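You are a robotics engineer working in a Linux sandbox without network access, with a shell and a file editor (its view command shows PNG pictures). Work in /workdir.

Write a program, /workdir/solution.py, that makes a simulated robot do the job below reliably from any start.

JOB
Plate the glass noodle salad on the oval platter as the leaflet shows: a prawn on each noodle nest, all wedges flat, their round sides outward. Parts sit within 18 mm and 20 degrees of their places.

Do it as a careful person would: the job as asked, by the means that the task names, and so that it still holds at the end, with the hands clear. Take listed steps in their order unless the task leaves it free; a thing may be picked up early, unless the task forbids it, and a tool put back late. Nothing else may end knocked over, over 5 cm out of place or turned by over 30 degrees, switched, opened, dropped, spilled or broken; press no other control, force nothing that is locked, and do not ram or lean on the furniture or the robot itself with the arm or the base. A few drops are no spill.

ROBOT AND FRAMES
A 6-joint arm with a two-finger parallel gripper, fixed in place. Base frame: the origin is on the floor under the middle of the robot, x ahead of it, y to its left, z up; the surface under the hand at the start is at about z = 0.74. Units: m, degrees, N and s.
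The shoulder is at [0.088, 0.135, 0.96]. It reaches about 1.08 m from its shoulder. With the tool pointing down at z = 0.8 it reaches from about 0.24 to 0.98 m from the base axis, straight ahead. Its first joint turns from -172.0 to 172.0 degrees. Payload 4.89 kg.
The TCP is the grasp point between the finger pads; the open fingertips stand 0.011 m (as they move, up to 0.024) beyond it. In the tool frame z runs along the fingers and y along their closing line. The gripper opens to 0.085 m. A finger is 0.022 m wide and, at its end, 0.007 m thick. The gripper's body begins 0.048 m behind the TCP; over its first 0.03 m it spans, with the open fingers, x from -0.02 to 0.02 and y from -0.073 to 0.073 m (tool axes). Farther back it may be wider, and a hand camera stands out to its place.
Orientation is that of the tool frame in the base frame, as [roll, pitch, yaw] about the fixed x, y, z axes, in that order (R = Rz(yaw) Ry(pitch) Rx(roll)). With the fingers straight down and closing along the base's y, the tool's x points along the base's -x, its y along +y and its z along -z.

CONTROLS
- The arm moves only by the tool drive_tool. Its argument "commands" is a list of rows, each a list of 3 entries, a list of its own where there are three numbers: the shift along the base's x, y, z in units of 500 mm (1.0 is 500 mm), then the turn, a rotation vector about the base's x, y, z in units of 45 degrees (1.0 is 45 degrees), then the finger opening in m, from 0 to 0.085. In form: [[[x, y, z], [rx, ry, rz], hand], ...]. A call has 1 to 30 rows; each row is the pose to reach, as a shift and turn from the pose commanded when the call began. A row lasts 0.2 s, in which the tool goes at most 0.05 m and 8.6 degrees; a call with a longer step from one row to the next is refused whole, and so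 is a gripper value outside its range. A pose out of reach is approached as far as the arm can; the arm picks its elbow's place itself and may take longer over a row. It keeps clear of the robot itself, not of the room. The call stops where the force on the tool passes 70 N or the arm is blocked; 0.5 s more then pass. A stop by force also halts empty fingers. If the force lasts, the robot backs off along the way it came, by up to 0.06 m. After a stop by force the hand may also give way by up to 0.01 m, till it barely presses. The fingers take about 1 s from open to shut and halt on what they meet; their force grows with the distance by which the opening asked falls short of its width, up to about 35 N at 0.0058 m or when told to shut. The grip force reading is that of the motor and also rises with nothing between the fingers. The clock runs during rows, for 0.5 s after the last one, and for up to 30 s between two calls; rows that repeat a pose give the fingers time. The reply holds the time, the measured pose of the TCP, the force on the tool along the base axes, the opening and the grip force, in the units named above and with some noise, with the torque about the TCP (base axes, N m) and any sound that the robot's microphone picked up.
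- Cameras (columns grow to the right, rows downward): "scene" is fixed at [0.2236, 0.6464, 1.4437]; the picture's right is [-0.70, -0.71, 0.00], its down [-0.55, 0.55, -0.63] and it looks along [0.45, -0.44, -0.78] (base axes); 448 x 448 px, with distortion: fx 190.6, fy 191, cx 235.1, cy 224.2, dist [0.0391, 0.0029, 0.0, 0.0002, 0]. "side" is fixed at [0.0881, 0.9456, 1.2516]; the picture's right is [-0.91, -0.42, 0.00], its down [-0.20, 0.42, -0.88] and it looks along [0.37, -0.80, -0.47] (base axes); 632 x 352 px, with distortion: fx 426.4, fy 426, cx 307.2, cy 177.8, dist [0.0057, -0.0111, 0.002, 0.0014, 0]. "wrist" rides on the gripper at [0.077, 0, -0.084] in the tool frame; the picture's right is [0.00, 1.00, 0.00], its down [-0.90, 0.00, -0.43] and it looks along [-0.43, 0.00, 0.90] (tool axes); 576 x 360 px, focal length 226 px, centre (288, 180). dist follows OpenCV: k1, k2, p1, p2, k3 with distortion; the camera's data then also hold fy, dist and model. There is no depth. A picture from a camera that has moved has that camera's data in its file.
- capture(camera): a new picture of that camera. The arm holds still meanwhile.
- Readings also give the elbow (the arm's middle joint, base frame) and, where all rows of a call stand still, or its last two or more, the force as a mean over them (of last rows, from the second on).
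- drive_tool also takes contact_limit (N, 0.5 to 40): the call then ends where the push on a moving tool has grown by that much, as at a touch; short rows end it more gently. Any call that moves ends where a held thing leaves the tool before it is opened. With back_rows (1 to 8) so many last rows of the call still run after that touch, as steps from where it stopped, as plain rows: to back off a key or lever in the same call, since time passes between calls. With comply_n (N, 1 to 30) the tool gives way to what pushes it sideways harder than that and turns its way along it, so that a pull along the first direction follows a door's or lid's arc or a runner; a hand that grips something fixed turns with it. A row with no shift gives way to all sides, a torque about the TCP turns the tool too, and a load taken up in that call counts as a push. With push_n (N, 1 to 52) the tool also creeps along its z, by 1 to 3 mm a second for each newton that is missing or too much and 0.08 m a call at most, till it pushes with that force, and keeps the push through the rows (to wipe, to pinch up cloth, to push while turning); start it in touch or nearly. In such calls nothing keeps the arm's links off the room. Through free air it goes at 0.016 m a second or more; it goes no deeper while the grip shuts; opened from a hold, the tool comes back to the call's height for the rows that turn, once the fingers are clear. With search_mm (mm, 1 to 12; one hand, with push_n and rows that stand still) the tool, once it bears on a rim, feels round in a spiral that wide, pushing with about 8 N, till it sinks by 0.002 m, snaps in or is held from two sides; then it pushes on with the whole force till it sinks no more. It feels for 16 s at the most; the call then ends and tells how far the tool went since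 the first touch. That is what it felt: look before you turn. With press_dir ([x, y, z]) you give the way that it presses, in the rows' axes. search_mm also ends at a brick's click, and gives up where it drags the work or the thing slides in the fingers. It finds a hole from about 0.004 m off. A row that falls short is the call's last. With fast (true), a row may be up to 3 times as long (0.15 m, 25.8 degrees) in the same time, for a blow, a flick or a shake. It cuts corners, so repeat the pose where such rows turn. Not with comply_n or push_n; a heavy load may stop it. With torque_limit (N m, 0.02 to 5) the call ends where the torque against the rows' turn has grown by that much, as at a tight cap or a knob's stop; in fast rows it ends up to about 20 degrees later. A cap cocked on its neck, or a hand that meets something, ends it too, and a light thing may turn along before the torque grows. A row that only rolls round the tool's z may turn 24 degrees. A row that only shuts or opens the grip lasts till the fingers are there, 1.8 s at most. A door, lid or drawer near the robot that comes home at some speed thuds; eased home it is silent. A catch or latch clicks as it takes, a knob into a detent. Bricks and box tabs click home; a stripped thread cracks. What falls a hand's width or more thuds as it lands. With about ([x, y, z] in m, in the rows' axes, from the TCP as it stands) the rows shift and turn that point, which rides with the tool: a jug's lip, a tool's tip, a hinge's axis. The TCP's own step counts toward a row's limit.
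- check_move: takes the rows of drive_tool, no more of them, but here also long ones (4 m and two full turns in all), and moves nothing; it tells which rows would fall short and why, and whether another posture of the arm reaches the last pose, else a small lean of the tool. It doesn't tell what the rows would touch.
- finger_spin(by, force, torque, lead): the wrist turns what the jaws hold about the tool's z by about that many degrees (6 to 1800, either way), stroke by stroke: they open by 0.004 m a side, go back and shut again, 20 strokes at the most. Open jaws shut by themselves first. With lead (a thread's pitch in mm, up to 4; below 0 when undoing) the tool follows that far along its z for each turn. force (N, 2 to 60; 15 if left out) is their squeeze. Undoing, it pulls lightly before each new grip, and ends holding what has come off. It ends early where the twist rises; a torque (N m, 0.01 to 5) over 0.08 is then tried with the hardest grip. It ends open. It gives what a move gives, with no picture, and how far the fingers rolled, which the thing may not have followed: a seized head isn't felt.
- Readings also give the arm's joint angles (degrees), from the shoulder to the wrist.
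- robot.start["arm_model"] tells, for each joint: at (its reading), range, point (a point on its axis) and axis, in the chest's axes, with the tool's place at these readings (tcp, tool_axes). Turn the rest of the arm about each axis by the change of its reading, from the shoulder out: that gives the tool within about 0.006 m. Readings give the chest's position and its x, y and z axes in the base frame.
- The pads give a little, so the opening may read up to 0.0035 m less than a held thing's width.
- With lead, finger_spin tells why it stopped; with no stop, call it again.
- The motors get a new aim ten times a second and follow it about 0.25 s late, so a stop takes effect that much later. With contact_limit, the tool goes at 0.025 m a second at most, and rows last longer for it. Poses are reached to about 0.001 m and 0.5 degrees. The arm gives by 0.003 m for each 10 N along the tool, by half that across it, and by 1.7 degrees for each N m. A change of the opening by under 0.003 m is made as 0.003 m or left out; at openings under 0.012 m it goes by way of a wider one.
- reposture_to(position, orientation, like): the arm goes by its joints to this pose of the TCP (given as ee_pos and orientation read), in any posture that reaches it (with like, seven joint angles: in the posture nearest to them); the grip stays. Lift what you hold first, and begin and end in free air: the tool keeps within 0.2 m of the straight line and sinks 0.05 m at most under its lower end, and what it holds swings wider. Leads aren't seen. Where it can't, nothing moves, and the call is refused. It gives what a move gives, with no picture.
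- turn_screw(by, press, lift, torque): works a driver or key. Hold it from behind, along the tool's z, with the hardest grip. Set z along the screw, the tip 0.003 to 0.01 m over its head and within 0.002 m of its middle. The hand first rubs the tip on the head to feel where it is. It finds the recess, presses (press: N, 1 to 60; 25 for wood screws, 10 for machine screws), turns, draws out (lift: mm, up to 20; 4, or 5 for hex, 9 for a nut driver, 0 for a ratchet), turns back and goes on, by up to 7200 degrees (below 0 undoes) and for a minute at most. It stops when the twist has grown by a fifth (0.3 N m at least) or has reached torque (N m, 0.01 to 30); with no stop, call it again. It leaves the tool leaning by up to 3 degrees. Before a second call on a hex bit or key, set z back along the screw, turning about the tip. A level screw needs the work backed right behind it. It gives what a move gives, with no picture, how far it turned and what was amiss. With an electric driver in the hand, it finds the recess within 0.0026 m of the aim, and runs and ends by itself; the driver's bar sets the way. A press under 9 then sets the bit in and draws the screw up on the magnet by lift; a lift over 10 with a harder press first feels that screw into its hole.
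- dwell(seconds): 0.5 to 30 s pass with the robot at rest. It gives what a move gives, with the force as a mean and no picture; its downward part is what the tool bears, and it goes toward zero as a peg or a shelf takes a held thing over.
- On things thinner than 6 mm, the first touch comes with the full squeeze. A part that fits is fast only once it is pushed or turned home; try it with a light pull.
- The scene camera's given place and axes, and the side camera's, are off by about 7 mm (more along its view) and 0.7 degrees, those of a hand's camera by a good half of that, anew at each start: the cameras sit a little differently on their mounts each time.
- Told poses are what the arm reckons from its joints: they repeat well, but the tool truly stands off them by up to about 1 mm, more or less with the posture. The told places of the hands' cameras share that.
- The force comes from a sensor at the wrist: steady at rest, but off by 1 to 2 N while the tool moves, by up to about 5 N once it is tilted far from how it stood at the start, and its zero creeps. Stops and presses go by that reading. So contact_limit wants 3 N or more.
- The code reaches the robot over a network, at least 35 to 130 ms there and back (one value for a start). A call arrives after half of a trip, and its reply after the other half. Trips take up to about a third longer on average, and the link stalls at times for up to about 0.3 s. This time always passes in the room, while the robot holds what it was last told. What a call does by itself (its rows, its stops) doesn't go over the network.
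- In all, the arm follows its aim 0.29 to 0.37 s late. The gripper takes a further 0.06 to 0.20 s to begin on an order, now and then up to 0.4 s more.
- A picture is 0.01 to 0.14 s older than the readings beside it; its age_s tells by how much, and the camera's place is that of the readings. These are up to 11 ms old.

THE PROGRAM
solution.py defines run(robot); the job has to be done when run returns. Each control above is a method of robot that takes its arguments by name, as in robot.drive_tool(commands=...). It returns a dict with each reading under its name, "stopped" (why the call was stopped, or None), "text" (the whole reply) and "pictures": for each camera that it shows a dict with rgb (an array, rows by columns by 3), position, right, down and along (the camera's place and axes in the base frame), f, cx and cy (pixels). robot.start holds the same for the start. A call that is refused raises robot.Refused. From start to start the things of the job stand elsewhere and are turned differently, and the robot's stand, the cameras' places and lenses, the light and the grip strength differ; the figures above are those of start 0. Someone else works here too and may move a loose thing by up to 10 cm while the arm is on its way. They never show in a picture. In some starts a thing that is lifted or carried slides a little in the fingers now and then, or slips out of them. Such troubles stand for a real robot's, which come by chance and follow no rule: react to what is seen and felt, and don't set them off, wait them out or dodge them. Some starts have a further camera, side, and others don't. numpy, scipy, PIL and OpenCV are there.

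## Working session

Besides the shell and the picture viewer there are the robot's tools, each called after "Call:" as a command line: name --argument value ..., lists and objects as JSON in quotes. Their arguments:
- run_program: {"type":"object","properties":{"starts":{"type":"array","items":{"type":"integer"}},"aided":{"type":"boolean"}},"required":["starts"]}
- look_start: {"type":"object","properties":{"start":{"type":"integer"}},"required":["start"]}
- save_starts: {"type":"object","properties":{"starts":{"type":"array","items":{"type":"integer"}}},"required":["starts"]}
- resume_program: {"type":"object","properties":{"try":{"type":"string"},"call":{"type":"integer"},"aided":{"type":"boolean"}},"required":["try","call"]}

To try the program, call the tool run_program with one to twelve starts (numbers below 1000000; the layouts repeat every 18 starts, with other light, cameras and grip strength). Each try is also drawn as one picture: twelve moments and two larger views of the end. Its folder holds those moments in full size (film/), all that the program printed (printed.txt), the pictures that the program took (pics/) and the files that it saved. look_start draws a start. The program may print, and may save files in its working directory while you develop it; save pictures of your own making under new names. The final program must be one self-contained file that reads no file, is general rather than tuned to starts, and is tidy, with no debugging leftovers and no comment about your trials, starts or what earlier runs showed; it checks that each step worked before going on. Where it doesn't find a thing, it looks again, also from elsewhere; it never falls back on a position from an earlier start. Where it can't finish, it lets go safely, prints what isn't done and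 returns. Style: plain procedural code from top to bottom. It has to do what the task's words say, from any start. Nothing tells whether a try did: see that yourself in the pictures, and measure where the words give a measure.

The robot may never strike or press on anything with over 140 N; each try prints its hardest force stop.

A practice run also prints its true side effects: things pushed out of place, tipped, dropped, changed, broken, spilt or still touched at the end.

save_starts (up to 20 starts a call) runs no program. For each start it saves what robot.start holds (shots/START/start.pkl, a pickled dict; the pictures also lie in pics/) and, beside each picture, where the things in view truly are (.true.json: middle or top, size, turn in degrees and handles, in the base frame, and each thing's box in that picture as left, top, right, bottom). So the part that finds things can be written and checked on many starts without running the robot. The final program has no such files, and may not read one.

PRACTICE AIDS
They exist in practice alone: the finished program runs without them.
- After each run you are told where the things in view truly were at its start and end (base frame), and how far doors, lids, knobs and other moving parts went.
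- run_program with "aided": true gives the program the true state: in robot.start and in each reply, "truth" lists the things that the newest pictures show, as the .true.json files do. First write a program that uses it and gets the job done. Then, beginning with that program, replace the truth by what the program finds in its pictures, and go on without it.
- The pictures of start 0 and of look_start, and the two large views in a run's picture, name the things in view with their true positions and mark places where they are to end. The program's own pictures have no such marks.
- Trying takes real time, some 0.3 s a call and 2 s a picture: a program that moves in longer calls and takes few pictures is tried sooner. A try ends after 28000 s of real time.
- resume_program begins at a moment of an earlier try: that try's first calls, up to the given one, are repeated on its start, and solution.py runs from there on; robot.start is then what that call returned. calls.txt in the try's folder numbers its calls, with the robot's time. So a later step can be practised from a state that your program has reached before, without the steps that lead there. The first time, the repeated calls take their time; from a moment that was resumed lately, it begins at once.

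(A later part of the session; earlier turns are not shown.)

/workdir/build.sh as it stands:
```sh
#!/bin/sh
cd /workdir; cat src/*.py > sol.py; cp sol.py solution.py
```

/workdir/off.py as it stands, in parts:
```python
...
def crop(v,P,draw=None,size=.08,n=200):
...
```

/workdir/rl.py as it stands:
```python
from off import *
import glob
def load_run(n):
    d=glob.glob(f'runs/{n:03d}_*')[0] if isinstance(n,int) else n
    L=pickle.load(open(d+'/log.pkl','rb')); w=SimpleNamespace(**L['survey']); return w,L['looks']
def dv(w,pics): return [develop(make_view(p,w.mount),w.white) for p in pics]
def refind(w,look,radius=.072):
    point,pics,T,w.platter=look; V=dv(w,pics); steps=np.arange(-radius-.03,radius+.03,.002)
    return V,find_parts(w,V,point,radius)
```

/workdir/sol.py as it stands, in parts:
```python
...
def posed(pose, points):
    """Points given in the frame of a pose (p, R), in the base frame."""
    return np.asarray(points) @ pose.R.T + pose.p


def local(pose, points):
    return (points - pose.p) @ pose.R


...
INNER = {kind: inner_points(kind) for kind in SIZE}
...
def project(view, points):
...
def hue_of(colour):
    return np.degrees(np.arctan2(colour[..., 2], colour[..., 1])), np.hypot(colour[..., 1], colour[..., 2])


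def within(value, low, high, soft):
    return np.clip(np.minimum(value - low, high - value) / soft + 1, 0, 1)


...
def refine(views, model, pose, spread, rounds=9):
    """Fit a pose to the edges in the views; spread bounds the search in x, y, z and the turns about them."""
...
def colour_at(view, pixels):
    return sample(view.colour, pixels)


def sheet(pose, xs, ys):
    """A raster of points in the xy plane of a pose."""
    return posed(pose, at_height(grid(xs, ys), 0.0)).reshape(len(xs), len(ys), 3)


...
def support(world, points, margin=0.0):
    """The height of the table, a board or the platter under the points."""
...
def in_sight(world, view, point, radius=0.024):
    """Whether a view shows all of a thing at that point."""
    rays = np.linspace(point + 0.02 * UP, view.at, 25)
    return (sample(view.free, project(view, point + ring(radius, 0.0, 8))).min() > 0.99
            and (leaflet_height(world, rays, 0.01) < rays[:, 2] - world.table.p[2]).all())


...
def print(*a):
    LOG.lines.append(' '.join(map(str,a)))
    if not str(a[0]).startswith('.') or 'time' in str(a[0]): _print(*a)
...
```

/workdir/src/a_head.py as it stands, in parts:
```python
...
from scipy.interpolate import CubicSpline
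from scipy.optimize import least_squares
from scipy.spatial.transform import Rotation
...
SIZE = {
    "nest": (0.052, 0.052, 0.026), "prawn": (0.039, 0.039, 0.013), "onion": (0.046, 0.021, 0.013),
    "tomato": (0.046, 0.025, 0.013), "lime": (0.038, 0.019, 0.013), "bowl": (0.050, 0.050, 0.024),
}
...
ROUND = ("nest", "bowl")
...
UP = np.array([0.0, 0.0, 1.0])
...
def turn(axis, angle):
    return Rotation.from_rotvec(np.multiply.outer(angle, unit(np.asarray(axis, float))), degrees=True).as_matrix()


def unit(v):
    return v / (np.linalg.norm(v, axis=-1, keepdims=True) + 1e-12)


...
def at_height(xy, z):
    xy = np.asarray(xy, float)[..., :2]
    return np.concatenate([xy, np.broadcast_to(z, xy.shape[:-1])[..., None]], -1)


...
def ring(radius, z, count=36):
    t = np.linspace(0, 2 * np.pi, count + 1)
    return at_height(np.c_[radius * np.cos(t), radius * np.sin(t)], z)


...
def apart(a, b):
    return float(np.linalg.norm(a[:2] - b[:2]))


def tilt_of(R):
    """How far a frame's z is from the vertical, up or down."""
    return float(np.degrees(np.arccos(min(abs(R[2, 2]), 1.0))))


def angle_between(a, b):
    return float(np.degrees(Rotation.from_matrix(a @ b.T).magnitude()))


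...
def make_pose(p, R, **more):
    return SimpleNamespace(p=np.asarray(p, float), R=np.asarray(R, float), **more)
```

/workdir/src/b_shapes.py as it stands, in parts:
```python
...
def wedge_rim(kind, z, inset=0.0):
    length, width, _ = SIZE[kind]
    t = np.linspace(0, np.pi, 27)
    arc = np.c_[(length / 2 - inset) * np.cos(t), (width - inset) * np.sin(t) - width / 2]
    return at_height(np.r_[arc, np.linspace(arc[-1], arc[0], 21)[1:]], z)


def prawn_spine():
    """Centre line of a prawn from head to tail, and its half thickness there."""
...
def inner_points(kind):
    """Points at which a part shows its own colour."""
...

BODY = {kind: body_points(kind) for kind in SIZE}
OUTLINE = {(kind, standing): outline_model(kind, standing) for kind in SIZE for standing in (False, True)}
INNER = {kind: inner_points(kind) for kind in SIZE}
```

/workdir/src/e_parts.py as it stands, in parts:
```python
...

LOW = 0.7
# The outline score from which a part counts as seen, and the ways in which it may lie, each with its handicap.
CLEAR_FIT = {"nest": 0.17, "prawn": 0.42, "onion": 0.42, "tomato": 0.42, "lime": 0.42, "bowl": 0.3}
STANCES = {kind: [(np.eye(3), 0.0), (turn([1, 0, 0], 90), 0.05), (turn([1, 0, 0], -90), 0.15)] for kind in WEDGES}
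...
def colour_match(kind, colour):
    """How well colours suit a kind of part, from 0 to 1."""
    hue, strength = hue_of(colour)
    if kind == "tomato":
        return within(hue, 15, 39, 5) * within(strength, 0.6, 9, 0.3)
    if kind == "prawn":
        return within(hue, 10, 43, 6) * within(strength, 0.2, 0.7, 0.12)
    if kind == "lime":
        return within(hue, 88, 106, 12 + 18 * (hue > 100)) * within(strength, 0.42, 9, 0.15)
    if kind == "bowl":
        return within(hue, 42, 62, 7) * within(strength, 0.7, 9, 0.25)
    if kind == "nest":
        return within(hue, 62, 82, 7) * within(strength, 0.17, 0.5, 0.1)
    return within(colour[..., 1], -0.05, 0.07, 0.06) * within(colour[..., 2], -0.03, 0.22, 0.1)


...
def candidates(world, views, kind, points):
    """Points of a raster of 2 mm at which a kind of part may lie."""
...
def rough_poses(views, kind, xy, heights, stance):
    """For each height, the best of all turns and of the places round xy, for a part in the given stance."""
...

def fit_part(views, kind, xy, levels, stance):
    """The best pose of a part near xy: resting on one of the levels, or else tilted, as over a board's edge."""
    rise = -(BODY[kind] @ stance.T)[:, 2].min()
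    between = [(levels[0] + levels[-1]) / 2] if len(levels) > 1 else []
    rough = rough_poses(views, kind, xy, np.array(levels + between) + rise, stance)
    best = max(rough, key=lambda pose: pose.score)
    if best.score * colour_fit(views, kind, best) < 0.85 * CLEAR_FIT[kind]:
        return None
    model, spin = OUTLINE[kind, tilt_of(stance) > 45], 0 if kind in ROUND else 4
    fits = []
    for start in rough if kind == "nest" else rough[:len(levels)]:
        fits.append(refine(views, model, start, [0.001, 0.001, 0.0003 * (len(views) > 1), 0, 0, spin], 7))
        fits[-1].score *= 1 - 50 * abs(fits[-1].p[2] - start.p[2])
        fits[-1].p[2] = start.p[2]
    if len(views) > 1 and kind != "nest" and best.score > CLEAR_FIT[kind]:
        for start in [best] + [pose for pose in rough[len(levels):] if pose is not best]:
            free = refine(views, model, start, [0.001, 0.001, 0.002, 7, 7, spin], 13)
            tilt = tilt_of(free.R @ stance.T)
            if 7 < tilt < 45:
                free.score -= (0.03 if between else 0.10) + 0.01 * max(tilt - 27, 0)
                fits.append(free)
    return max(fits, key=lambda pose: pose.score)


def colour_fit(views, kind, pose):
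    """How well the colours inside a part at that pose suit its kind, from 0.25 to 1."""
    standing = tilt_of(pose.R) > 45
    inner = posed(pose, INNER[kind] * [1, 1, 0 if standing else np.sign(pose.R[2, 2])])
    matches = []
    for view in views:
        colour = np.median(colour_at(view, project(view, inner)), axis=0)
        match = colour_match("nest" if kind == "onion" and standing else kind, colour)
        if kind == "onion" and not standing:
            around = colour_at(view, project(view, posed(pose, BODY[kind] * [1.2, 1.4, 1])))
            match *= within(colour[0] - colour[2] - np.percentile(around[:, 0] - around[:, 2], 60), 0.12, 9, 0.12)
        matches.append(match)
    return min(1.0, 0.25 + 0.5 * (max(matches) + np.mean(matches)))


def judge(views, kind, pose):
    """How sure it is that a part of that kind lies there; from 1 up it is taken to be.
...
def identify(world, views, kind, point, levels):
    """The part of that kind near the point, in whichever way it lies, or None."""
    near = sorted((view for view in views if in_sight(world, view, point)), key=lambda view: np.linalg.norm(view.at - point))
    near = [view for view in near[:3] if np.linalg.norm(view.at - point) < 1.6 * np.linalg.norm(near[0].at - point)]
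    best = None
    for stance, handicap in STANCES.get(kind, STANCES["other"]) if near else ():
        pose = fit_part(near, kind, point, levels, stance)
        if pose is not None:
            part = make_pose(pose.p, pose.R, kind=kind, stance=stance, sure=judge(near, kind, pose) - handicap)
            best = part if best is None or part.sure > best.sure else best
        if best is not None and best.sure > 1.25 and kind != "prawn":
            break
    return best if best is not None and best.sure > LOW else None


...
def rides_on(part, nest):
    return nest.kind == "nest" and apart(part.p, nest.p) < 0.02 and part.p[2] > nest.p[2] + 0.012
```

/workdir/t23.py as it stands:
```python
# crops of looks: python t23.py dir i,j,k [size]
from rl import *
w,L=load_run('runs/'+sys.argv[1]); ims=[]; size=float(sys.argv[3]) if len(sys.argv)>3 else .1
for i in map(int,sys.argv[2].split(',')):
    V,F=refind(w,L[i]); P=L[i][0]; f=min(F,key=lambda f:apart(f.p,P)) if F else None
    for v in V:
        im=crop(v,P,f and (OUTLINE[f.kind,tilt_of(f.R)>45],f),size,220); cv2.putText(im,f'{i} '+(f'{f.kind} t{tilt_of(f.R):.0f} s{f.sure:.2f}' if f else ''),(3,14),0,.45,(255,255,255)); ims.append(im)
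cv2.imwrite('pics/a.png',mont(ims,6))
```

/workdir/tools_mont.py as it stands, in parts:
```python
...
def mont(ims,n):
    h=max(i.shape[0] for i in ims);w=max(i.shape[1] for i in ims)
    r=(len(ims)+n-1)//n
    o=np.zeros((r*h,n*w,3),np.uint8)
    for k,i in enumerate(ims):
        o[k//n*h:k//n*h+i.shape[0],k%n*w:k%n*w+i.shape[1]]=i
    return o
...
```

View /workdir/pics/a.png

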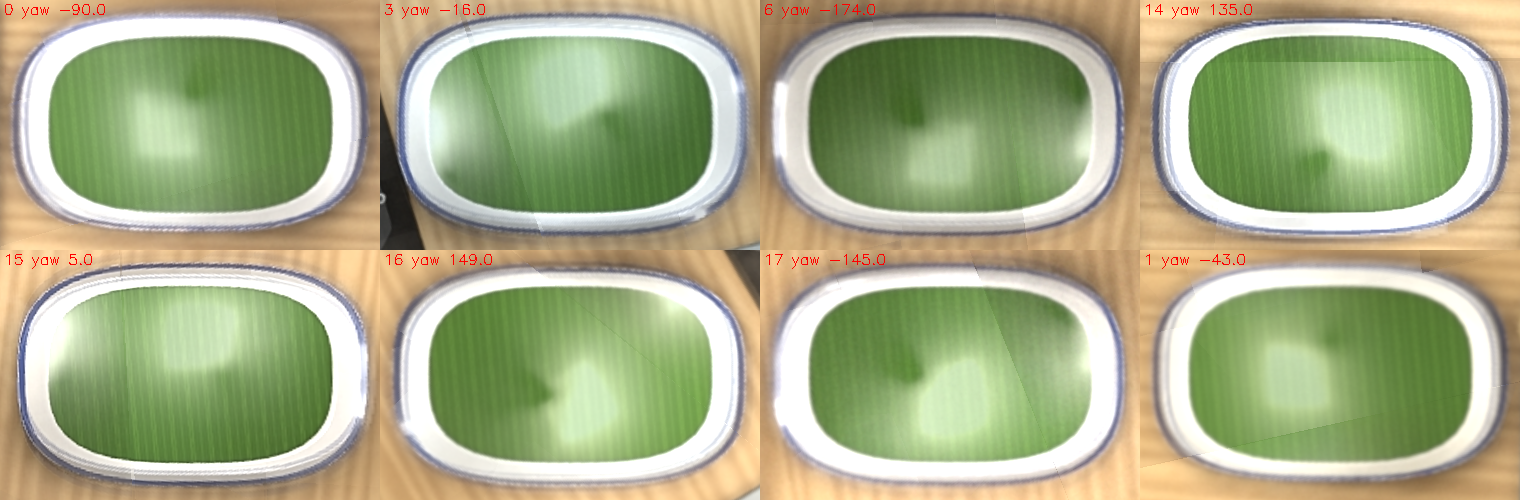

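View /workdir/pics/sr_full.png

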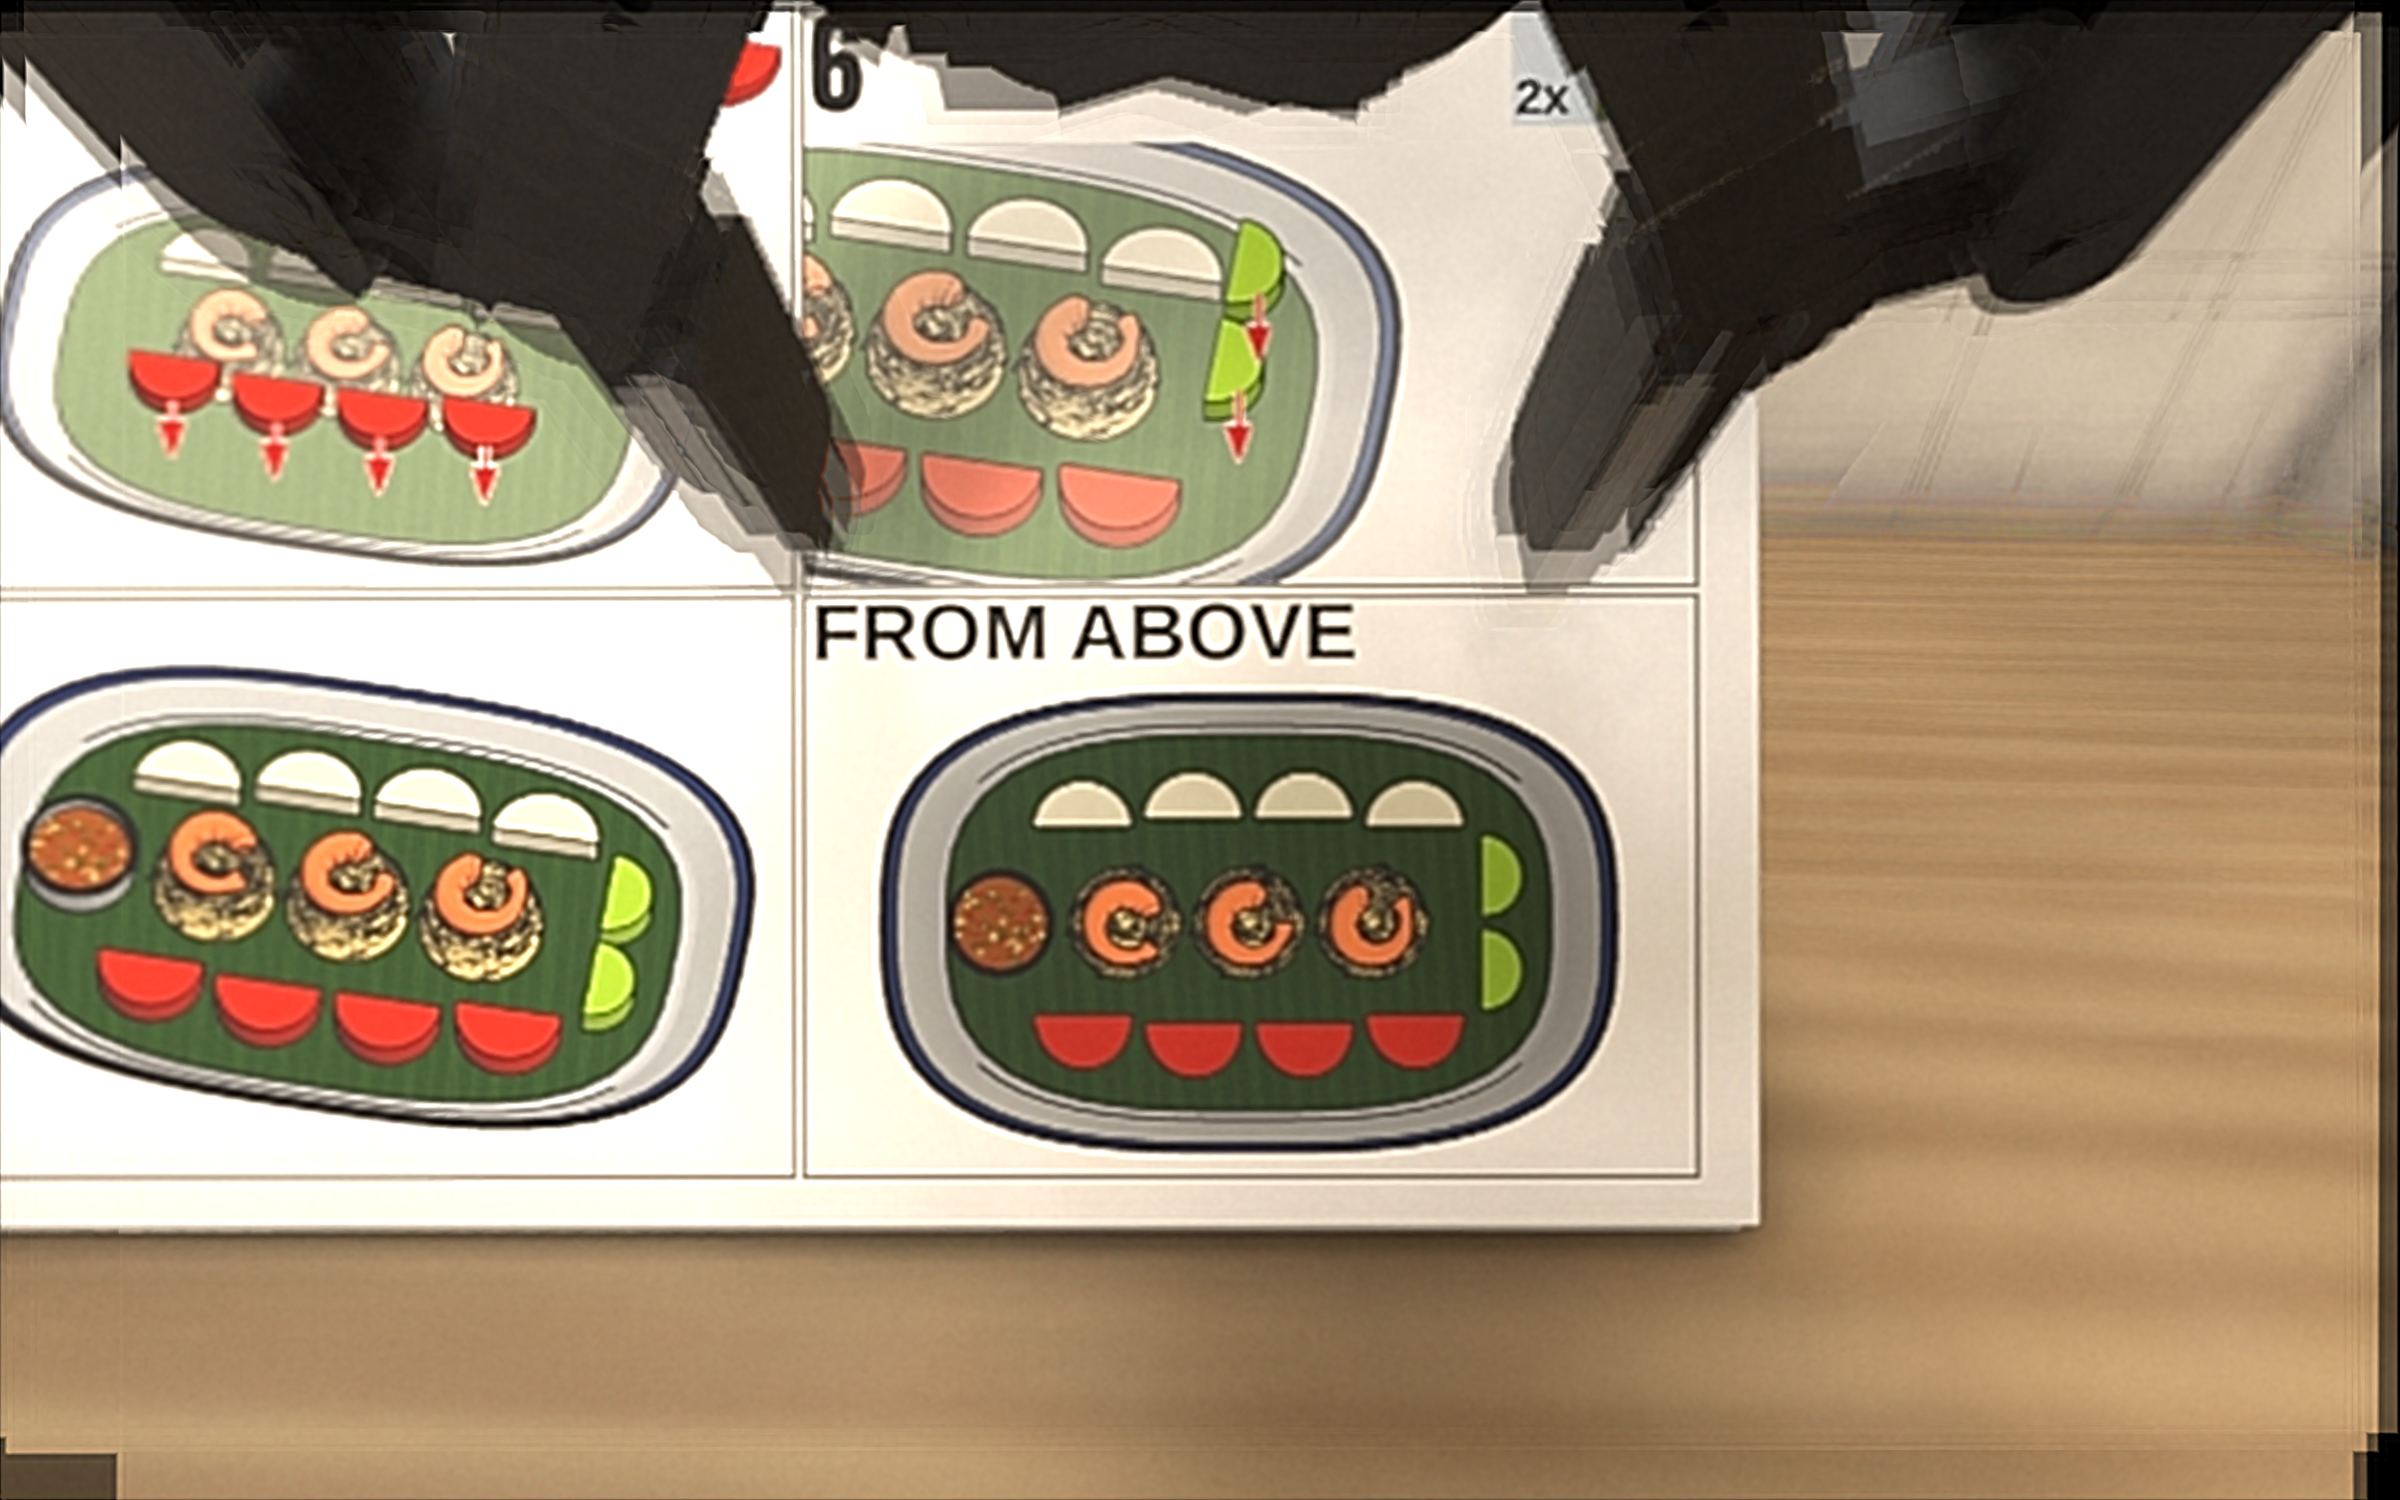

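```bash
cd /workdir && export OMP_NUM_THREADS=1 OPENBLAS_NUM_THREADS=1 && rm -rf src_v010 && cp -r src src_v010 && python - <<'E'
import re
p='src/a_head.py'; s=open(p).read()
s=s.replace("from scipy.optimize import least_squares","from scipy.optimize import least_squares, linprog")
open(p,'w').write(s)

p='src/b_shapes.py'; s=open(p).read()
s=s.replace('''BODY = {kind''','''def sole_points(kind):
    """Points on which a part rests when it lies flat, seen from above."""
    rim = prawn_spine()[0] * 1.1 if kind == "prawn" else ring(0.021, 0.0) if kind in ROUND else wedge_rim(kind, 0.0)
    return np.r_[rim, rim / 2]


BODY = {kind''')
s=s.replace('''INNER = {kind: inner_points(kind) for kind in SIZE}
''','''INNER = {kind: inner_points(kind) for kind in SIZE}
SOLE = {kind: sole_points(kind) for kind in SIZE}
''')
open(p,'w').write(s)

p='src/e_parts.py'; s=open(p).read()
a=s.index('def fit_part'); b=s.index('def colour_fit')
s=s[:a]+'''def settled(world, kind, pose, margin):
    """A level pose lowered onto what is under it, aslant if that is a board's edge; margin widens the boards."""
    sole = SOLE[kind] @ pose.R.T
    plane = np.c_[np.ones(len(sole)), sole[:, :2]]
    height, *slope = linprog([1, 0, 0], -plane, -support(world, pose.p + sole, margin), bounds=(None, None)).x
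    normal = unit(UP - at_height(slope, 0.0))
    tilt = turn(np.cross(UP, normal), np.degrees(np.arccos(normal[2])))
    return make_pose(at_height(pose.p, height + SIZE[kind][2] / 2 / normal[2]), tilt @ pose.R)


def ways_to_rest(world, kind, rough):
    """The different poses in which a part may come to rest from its rough poses, each with a handicap."""
    ways = []
    for margin in (0.0, -0.003, 0.003, -0.008, 0.008):
        for pose in rough:
            way = settled(world, kind, pose, margin)
            if all(abs(way.p[2] - old.p[2]) > 0.001 or apart(way.p, old.p) > 0.004 or angle_between(way.R, old.R) > 25
                   for old, _ in ways):
                ways.append((way, 4 * abs(margin)))
    return ways


def fit_part(world, views, kind, xy, levels, stance):
    """The best pose of a part near xy: resting on one of the levels, across two of them, or on something else."""
    standing = tilt_of(stance) > 45
    uneven = len(levels) > 1 and not standing
    heights = np.array(levels + [np.mean(levels)] * uneven) - (BODY[kind] @ stance.T)[:, 2].min()
    rough = sorted(rough_poses(views, kind, xy, heights, stance), key=lambda pose: -pose.score)
    if rough[0].score * colour_fit(views, kind, rough[0]) < 0.85 * CLEAR_FIT[kind]:
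        return None
    model, spin, stereo = OUTLINE[kind, standing], 0 if kind in ROUND else 4, len(views) > 1
    fits = []
    for start, handicap in ways_to_rest(world, kind, rough) if uneven else [(pose, 0.0) for pose in rough]:
        lean = 1.5 * (tilt_of(start.R @ stance.T) > 2 and kind != "nest")
        fit = refine(views, model, start, [0.001, 0.001, 0.0003 * stereo, lean, lean, spin], 7)
        fit.score *= 1 - 2 * handicap - 50 * abs(fit.p[2] - start.p[2])
        fit.p[2] = start.p[2]
        fits.append(fit)
    best = max(fits, key=lambda pose: pose.score)
    if stereo and kind != "nest" and not standing and best.score < 1.4 * CLEAR_FIT[kind]:
        free = refine(views, model, rough[0], [0.001, 0.001, 0.002, 7, 7, spin], 13)
        tilt = tilt_of(free.R @ stance.T)
        if free.score > best.score + 0.1 and tilt < 45 and (tilt > 16 or free.p[2] > best.p[2] + 0.007):
            return make_pose(free.p, free.R)
    return best


'''+s[b:]
s=s.replace("pose = fit_part(near, kind","pose = fit_part(world, near, kind")
open(p,'w').write(s)
E
./build.sh && time python t17.py runs/009_start0 runs/009_start8 runs/009_start17 runs/009_start6 2>&1 | tail -90
```

```text
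time/look 1.0209100264090079
prawnup runs/009_start0 9 0.001 [ 1.6 -0.1 -4.3  1.5 19.5  1.3]
prawnup runs/009_start0 10 0.002 [ 0.8 -0.9 -0.1  3.9  0.   0.8]
prawn runs/009_start0 16 0.002 [ 1.  -0.8 -3.8 -2.6 35.8  1.4]
prawn runs/009_start0 17 0.003 [ 1.  -2.  -3.9  3.6 31.9  1.5]
prawnup runs/009_start0 18 0.002 [ 0.5 -1.3  0.7  3.8 16.3  1.2]
prawn runs/009_start0 19 0.002 [ 1.7 -0.5 -0.2 -8.5  0.9  1.4]
prawn runs/009_start0 26 0.001 [  1.2  -0.4  -1.5 -11.    0.4   1.3]
prawn runs/009_start0 28 0.001 [  1.2  -0.6  -1.6 -10.6   0.3   1.3]
prawnup runs/009_start0 53 0.036 [-0.8 -1.5 -0.1 17.4  0.   0.9]
lime runs/009_start0 55 0.031 [ 1.8 -3.9  0.3  1.2 29.5  1.5]
lime runs/009_start0 57 0.004 [ 1.6 -3.  -0.3 -0.  20.7  1.5]
prawnup runs/009_start0 66 0.036 [ 0.4 -1.3 -0.1 13.2  0.   1. ]
miss tomato runs/009_start0 66 0.035
prawnup runs/009_start0 78 0.036 [ 0.8 -1.3 -0.1 12.7  0.   0.9]
miss tomato runs/009_start0 78 0.035
prawnup runs/009_start0 86 0.036 [-0.1 -1.2 -0.1 19.6  0.   0.8]
miss tomato runs/009_start0 86 0.035
prawnup runs/009_start8 9 0.001 [-0.3  0.4 -4.  -0.9 19.2  1.3]
prawnup runs/009_start8 10 0.0 [ 0.8  0.3 -0.4  6.1  0.   0.9]
prawnup runs/009_start8 11 0.001 [-0.7 -0.4 -0.4  9.3  0.   1. ]
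prawnup runs/009_start8 15 0.001 [-1.2  0.5 -0.4  3.8  0.   0.8]
prawnup runs/009_start8 35 0.058 [-1.5 -0.1 -0.4  8.3  0.   1.1]
prawnup runs/009_start8 44 0.059 [ 0.3 -0.3 -0.4 25.5  0.   0.8]
prawnup runs/009_start8 48 0.037 [-0.3 -0.3 -0.4  8.5  0.   1.2]
miss tomato runs/009_start8 48 0.036
prawnup runs/009_start8 50 0.046 [-0.9 -0.3 -0.4  7.7  0.   1.1]
prawnup runs/009_start8 51 0.048 [-0.8 -1.1 -0.4  8.   0.   1. ]
nest runs/009_start17 2 0.002 [-0.3 -0.6 -2.6 -0.  18.7  1.5]
prawnup runs/009_start17 61 0.067 [  0.6   0.1  -0.4 -10.2   0.    1.2]
miss nest runs/009_start6 3 0.059
miss nest runs/009_start6 5 0.062
prawnup runs/009_start6 9 0.001 [-0.6 -0.8 -1.4 -0.6 21.9  1.3]
prawnup runs/009_start6 10 0.001 [ 0.6 -1.  -0.2 -6.8  0.   1. ]
tomato runs/009_start6 28 0.052 [-1.6 -0.9  0.3 -0.2  0.   1. ]
('false', 'runs/009_start6', 38, 0.05378188807910365, ['nest', array([0.582, 0.071, 0.759]), np.float64(0.97)])
nest 32 med [ 0.4 -0.4 -0.2  0.   0.   1.7] sd [1.3 0.9 0.4 0.  3.3 0.2] sure pct [1.3  1.42 1.67]
prawn 26 med [ 1.2 -0.5 -0.6  0.   0.   1.5] sd [0.8 0.7 1.  4.3 9.1 0.2] sure pct [1.27 1.31 1.47]
prawnup 44 med [ 0.7 -0.  -0.4  0.3  0.   1.2] sd [0.9 0.8 0.8 6.7 5.6 0.2] sure pct [0.79 0.9  1.2 ]
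onion 93 med [ 0.3 -0.2  0.1  0.1  0.   1.6] sd [0.9 0.5 0.1 0.4 0.5 0.2] sure pct [1.13 1.27 1.61]
tomato 84 med [ 0.4 -0.3  0.1  0.   0.   1.6] sd [1.  0.6 0.3 0.7 0.4 0.2] sure pct [0.97 1.29 1.61]
lime 29 med [ 1.2 -0.6  0.3  0.2  0.   1.6] sd [0.7 1.3 0.2 0.5 6.5 0.2] sure pct [1.13 1.19 1.56]
nestcov 3 med [-0.4 -3.  -0.4  0.   0.   1. ] sd [5.2 3.5 0.1 0.  0.  0.3] sure pct [0.78 0.81 0.95]
real	2m21.195s
user	4m26.452s
sys	0m8.649s
```

```bash
cd /workdir && export OMP_NUM_THREADS=1 OPENBLAS_NUM_THREADS=1 && python t23.py 009_start0 9,10,16,17,19,26,55,57,53 .08 && python - <<'E'
from rl import *
w,L=load_run('runs/009_start0')
for i in (9,16,17,19,26,55,57):
    print(i,[ (t['name'],t['centre'],t['yaw'],t['tilt']) for t in L[i][2] if apart(np.array(t['centre']),L[i][0])<.02], [np.round(np.abs(local(b,L[i][0]))[:2]-b.half,4) for b in w.boards])
E
```

```text
9 [('prawn', [0.523, 0.076, 0.779], -11.0, 0), ('glass noodle nest', [0.523, 0.077, 0.759], -7.0, 0)] [array([-0.1108,  0.1642]), array([ 0.2533, -0.1215])]
16 [('prawn', [0.534, -0.198, 0.757], -6.0, 0)] [array([-0.1176, -0.1113]), array([ 0.5286, -0.1102])]
17 [('prawn', [0.534, -0.198, 0.757], -6.0, 0)] [array([-0.1174, -0.1123]), array([ 0.5296, -0.1099])]
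19 [('prawn', [0.323, -0.125, 0.752], 92.0, 20)] [array([-0.0187, -0.024 ]), array([0.455, 0.014])]
26 [('prawn', [0.323, -0.125, 0.752], 92.0, 20)] [array([-0.0182, -0.0238]), array([0.4549, 0.0144])]
55 [] [array([-0.1488,  0.1362]), array([ 0.2837, -0.1494])]
57 [('lime wedge', [0.5, 0.017, 0.752], 179.0, 0)] [array([-0.1371,  0.103 ]), array([ 0.3161, -0.1438])]
```

View /workdir/pics/a.png

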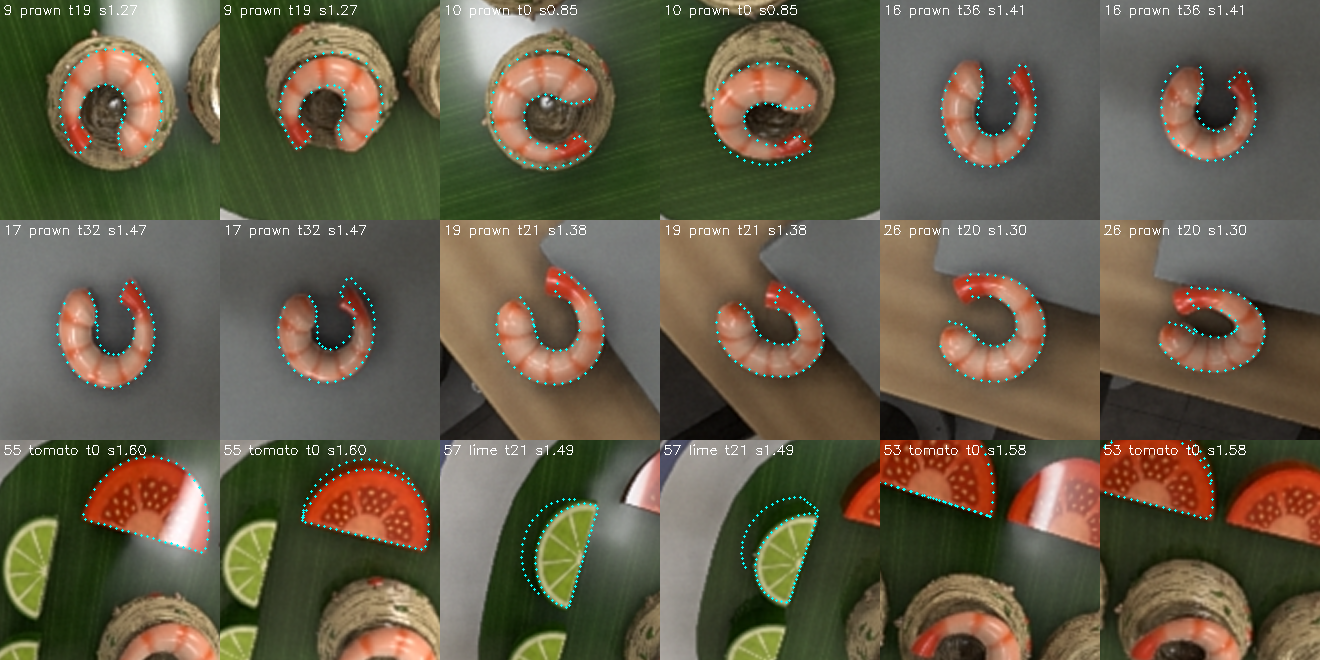

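```bash
cd /workdir && export OMP_NUM_THREADS=1 OPENBLAS_NUM_THREADS=1 && python - <<'E'
p='src/e_parts.py'; s=open(p).read()
a=s.index('        tilt = tilt_of(free.R @ stance.T)'); b=s.index('    return best\n\n\ndef colour_fit')
s=s[:a]+'''        propped = free.p[2] > best.p[2] + 0.003 and posed(free, BODY[kind])[:, 2].min() > levels[0] - 0.002
        if propped and free.score > best.score + 0.1 and tilt_of(free.R @ stance.T) < 45:
            return free
'''+s[b:]
open(p,'w').write(s)
E
./build.sh; cat > t27.py <<'E'
# why is a true part missed: python t27.py dir:look:kind ...
from rl import *
ims=[]
for a in sys.argv[1:]:
    d,i,k=a.split(':'); w,L=load_run('runs/'+d); V,F=refind(w,L[int(i)]); point,_,T,_=L[int(i)]
    for t in T:
        P=np.array(t['centre'])
        if k in t['name'] and apart(P,point)<.072 and all(in_sight(w,v,P) for v in V) and not any(f.kind==k and apart(f.p,P)<.01 and f.sure>1.1 for f in F):
            q=make_pose(P,turn(UP,t['yaw'])); q=refine(V,OUTLINE[k,False],q,[.001,.001,0,0,0,2])
            steps=np.arange(-.1,.1,.002); C=candidates(w,V,k,at_height(sheet(make_pose(point,np.eye(3)),steps,steps),P[2]+.006))
            print(a,'score',round(q.score,2),'col',round(colour_fit(V,k,q),2),'judge',round(judge(V,k,q),2),'cand',sorted(round(apart(c,P),3) for c in C)[:2],[np.round(hue_of(np.median(colour_at(v,project(v,posed(q,INNER[k]))),axis=0)),2) for v in V])
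            ims+=[crop(v,P,(OUTLINE[k,False],q),.1,200) for v in V]
cv2.imwrite('pics/a.png',mont(ims,6))
E
python t27.py 009_start0:66:tomato 009_start8:48:tomato 009_start6:28:tomato 009_start6:3:nest 009_start6:5:nest 009_start8:10:prawn 009_start8:15:prawn 009_start8:44:prawn 009_start6:10:prawn
```

```text
009_start0:66:tomato score 0.66 col 0.81 judge 1.26 cand [0.007, 0.056] [array([40.94,  1.42], dtype=float32), array([41.99,  1.44], dtype=float32)]
009_start8:48:tomato score 0.68 col 0.64 judge 1.03 cand [0.007, 0.042] [array([47.51,  1.71], dtype=float32), array([41.42,  1.52], dtype=float32)]
009_start6:28:tomato score 0.67 col 1.0 judge 1.51 cand [0.005, 0.047] [array([37.  ,  1.28], dtype=float32), array([30.37,  1.03], dtype=float32)]
009_start6:3:nest score 0.26 col 1.0 judge 1.5 cand [0.047] [array([66.02,  0.34], dtype=float32), array([67.67,  0.32], dtype=float32)]
009_start6:5:nest score 0.26 col 1.0 judge 1.51 cand [0.031, 0.054] [array([66.  ,  0.35], dtype=float32), array([67.95,  0.32], dtype=float32)]
009_start8:10:prawn score 0.37 col 1.0 judge 0.88 cand [0.008] [array([31.73,  0.41], dtype=float32), array([30.93,  0.42], dtype=float32)]
009_start8:15:prawn score 0.43 col 1.0 judge 1.01 cand [0.006, 0.048] [array([30.26,  0.34], dtype=float32), array([29.6 ,  0.41], dtype=float32)]
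009_start8:44:prawn score 0.39 col 1.0 judge 0.93 cand [0.012, 0.041] [array([31.43,  0.48], dtype=float32), array([30.73,  0.47], dtype=float32)]
009_start6:10:prawn score 0.47 col 1.0 judge 1.13 cand [0.006, 0.055] [array([29.77,  0.29], dtype=float32), array([30.85,  0.4 ], dtype=float32)]
```

View /workdir/pics/a.png

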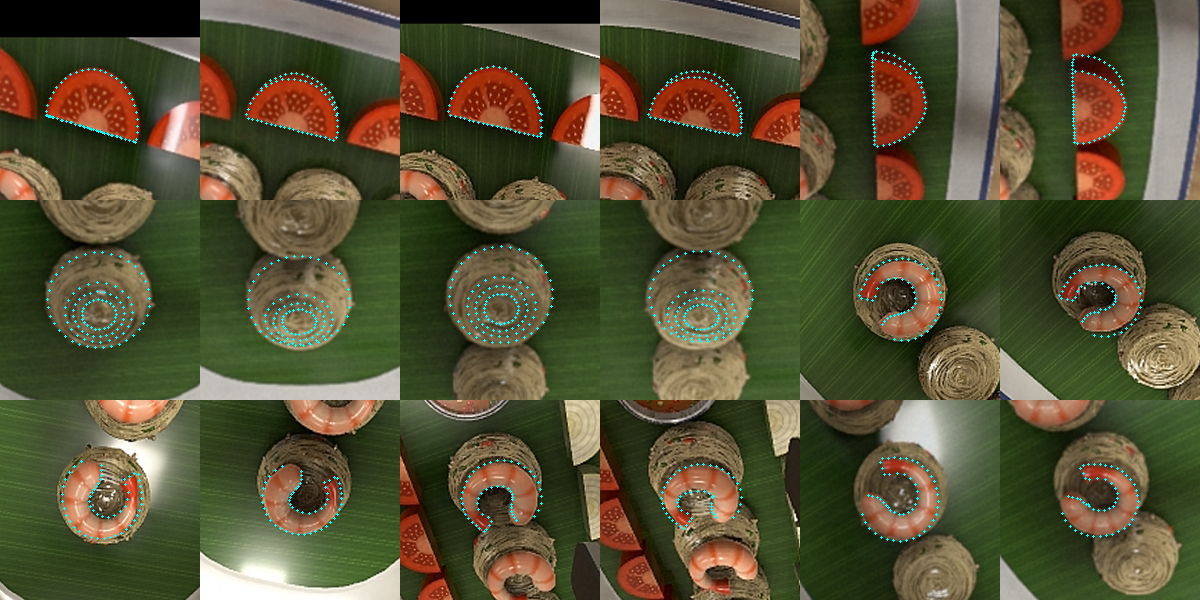

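```bash
cd /workdir && export OMP_NUM_THREADS=1 OPENBLAS_NUM_THREADS=1 && python - <<'E'
p='src/e_parts.py'; s=open(p).read()
s=s.replace("return within(hue, 15, 39, 5) * within(strength, 0.6, 9, 0.3)","return within(hue, 15, np.maximum(39, 25 + 13 * strength), 5) * within(strength, 0.6, 9, 0.3)")
s=s.replace('''            part = make_pose(pose.p, pose.R, kind=kind, stance=stance, sure=judge(near, kind, pose) - handicap)
''','''            part = make_pose(pose.p, pose.R, kind=kind, stance=stance, sure=judge(near, kind, pose) - handicap)
            part.sure += ON_NEST_BONUS * any(rides_on(part, nest) for nest in world.parts)
''')
s=s.replace('''LOW = 0.7
''','''LOW = 0.7
ON_NEST_BONUS = 0.3  # a prawn stands out less against the noodles
''')
open(p,'w').write(s)
E
./build.sh; grep -n "lime" runs/009_start17/trace.txt | cut -c1-170 | head -50
```

```text
4:. stock bowl[561, 390, 759] y1 t19 s1.81 | tomato[211, 677, 756] y-29 t0 s1.64 err[0, 0, 0],-1,t0 | onion[180, 858, 751] y-106 t16 s1.62 err[1, 2, -3],0,t21 | onion[141
15:. look1 nest[321, 446, 759] y0 t0 s1.30 err[1, 2, 0],0,t0 | lime[280, 379, 752] y107 t0 s0.80
26:. look4 nest[778, 259, 763] y0 t0 s1.65 err[0, 0, 3],0,t19 | lime[741, 190, 746] y-137 t0 s0.93
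35:. look6 prawn[581, 216, 757] y-46 t0 s1.77 err[0, 0, 0],0,t0 | lime[660, 198, 756] y-95 t0 s1.88 err[1, 1, 0],-0,t0
52:. look10 prawn[748, 147, 747] y-108 t0 s1.56 err[1, 1, 0],-0,t0 | lime[740, 194, 749] y42 t90 s1.29
59:. look11 prawn[323, 447, 779] y35 t0 s1.43 err[1, 0, 0],0,t0 | prawn[369, 479, 779] y75 t0 s1.28 err[1, 1, 0],-0,t0 | lime[274, 399, 755] y38 t90 s0.81
100:. look21 onion[395, 572, 752] y36 t0 s1.29 err[0, 0, 0],1,t0 | lime[432, 584, 752] y56 t0 s0.92 | onion[354, 543, 752] y35 t0 s1.44 err[1, 1, 0],0,t0 | nest[414, 514,
137:. step ('lime', 0.118, 0.022, -90) 1 706.4
138:. look30 lime[660, 198, 756] y-94 t0 s1.87 err[1, 1, 0],1,t0 | lime[739, 193, 749] y-137 t90 s1.51
139:. plan lime cost 1.3 width 0.0190 entry 0.0320 snug False lean 0 rel [0.0004, -0.0, 0.0198] goal [0.4507, 0.5647, 0.7526] 
146:. look31 lime[453, 565, 752] y-55 t0 s1.43 err[1, 1, 0],0,t0 | onion[395, 573, 752] y35 t0 s1.61 err[0, 1, 0],0,t0
147:. step ('lime', 0.118, -0.022, -90) 1 750.8
148:. look32 lime[739, 193, 747] y43 t89 s1.01
149:. plan lime cost 6.7 width 0.0130 entry 0.0260 snug False lean 9 rel [-0.0086, -0.0, 0.0272] goal [0.6838, 0.2436, 0.7684] STAGE
154:. look33 lime[692, 244, 751] y-136 t89 s1.69
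155:. step ('lime', 0.118, -0.022, -90) 2 793.1
156:. look34 lime[691, 244, 752] y46 t88 s1.76
157:. plan lime cost 4.8 width 0.0130 entry 0.0260 snug False lean 22 rel [-0.0076, -0.0, 0.0254] goal [0.6838, 0.2436, 0.7684] STAGE
161:. look35 lime[688, 240, 759] y-132 t90 s0.96
162:. step ('lime', 0.118, -0.022, -90) 3 826.9
163:Looking for another lime.
164:. look36 lime[453, 564, 752] y-55 t0 s1.63 err[1, 0, 0],-0,t0 | tomato[462, 478, 752] y-146 t0 s1.14 err[-1, 0, 0],-1,t0 | prawn[416, 513, 779] y118 t0 s1.27 err[0, 1
165:. stock nest[321, 446, 759] y0 t0 s1.30 err[1, 2, 0],0,t0 | nest[369, 480, 759] y0 t0 s1.33 err[1, 1, 0],-0,t0 | nest[416, 513, 759] y0 t0 s1.49 err[1, 1, 0],0,t0 | p
166:. look37 lime[688, 242, 754] y-132 t88 s1.80
167:. plan lime cost 3.6 width 0.0130 entry 0.0260 snug False lean 17 rel [0.0004, -0.0, 0.0254] goal [0.6838, 0.2436, 0.7684] STAGE
171:. look38 lime[687, 240, 755] y-141 t86 s1.62
172:. step ('lime', 0.118, -0.022, -90) 4 915.0
173:. look39 lime[686, 241, 754] y42 t89 s1.69
174:. plan lime cost 3.6 width 0.0130 entry 0.0260 snug False lean 14 rel [0.0004, -0.0, 0.0254] goal [0.6838, 0.2436, 0.7684] STAGE
178:. look40 lime[689, 238, 752] y-149 t90 s1.72
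179:. step ('lime', 0.118, -0.022, -90) 5 949.1
180:. look41 lime[688, 238, 754] y33 t89 s1.64
181:. plan lime cost 4.2 width 0.0130 entry 0.0260 snug False lean 22 rel [-0.0036, -0.0, 0.0254] goal [0.6838, 0.2436, 0.7684] STAGE
185:. look42 lime[689, 240, 759] y-135 t90 s1.35
186:. step ('lime', 0.118, -0.022, -90) 6 983.4
187:. look43 lime[689, 239, 759] y-135 t90 s1.37
188:. plan lime cost 3.1 width 0.0130 entry 0.0260 snug False lean 0 rel [0.0004, -0.0, 0.0224] goal [0.6838, 0.2436, 0.7684] STAGE
192:. look44 lime[689, 239, 752] y28 t90 s1.67
193:. step ('lime', 0.118, -0.022, -90) 7 1017.1
194:. look45 lime[688, 239, 752] y-151 t89 s1.67
195:. plan lime cost 4.2 width 0.0130 entry 0.0260 snug False lean 18 rel [0.0044, -0.0, 0.0254] goal [0.6838, 0.2436, 0.7684] STAGE
200:. look46 lime[688, 239, 755] y-144 t87 s1.54
201:. step ('lime', 0.118, -0.022, -90) 8 1057.2
202:. look47 lime[688, 239, 755] y38 t89 s1.73
203:. plan lime cost 3.1 width 0.0130 entry 0.0260 snug False lean 10 rel [0.0004, -0.0, 0.0224] goal [0.6838, 0.2436, 0.7684] STAGE
207:. look48 lime[690, 237, 752] y-145 t87 s1.72
208:. step ('lime', 0.118, -0.022, -90) 9 1090.0
209:. look49 lime[688, 237, 759] y36 t90 s1.25
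210:. plan lime cost 3.1 width 0.0130 entry 0.0260 snug False lean 0 rel [0.0004, -0.0, 0.0224] goal [0.6838, 0.2436, 0.7684] STAGE
215:. look50 lime[688, 239, 751] y-150 t90 s1.72
```

```bash
cd /workdir && export OMP_NUM_THREADS=1 OPENBLAS_NUM_THREADS=1 && python t23.py 009_start17 32,33,35,42,43,49,2,1,21 .07
```

```text
(no output)
```

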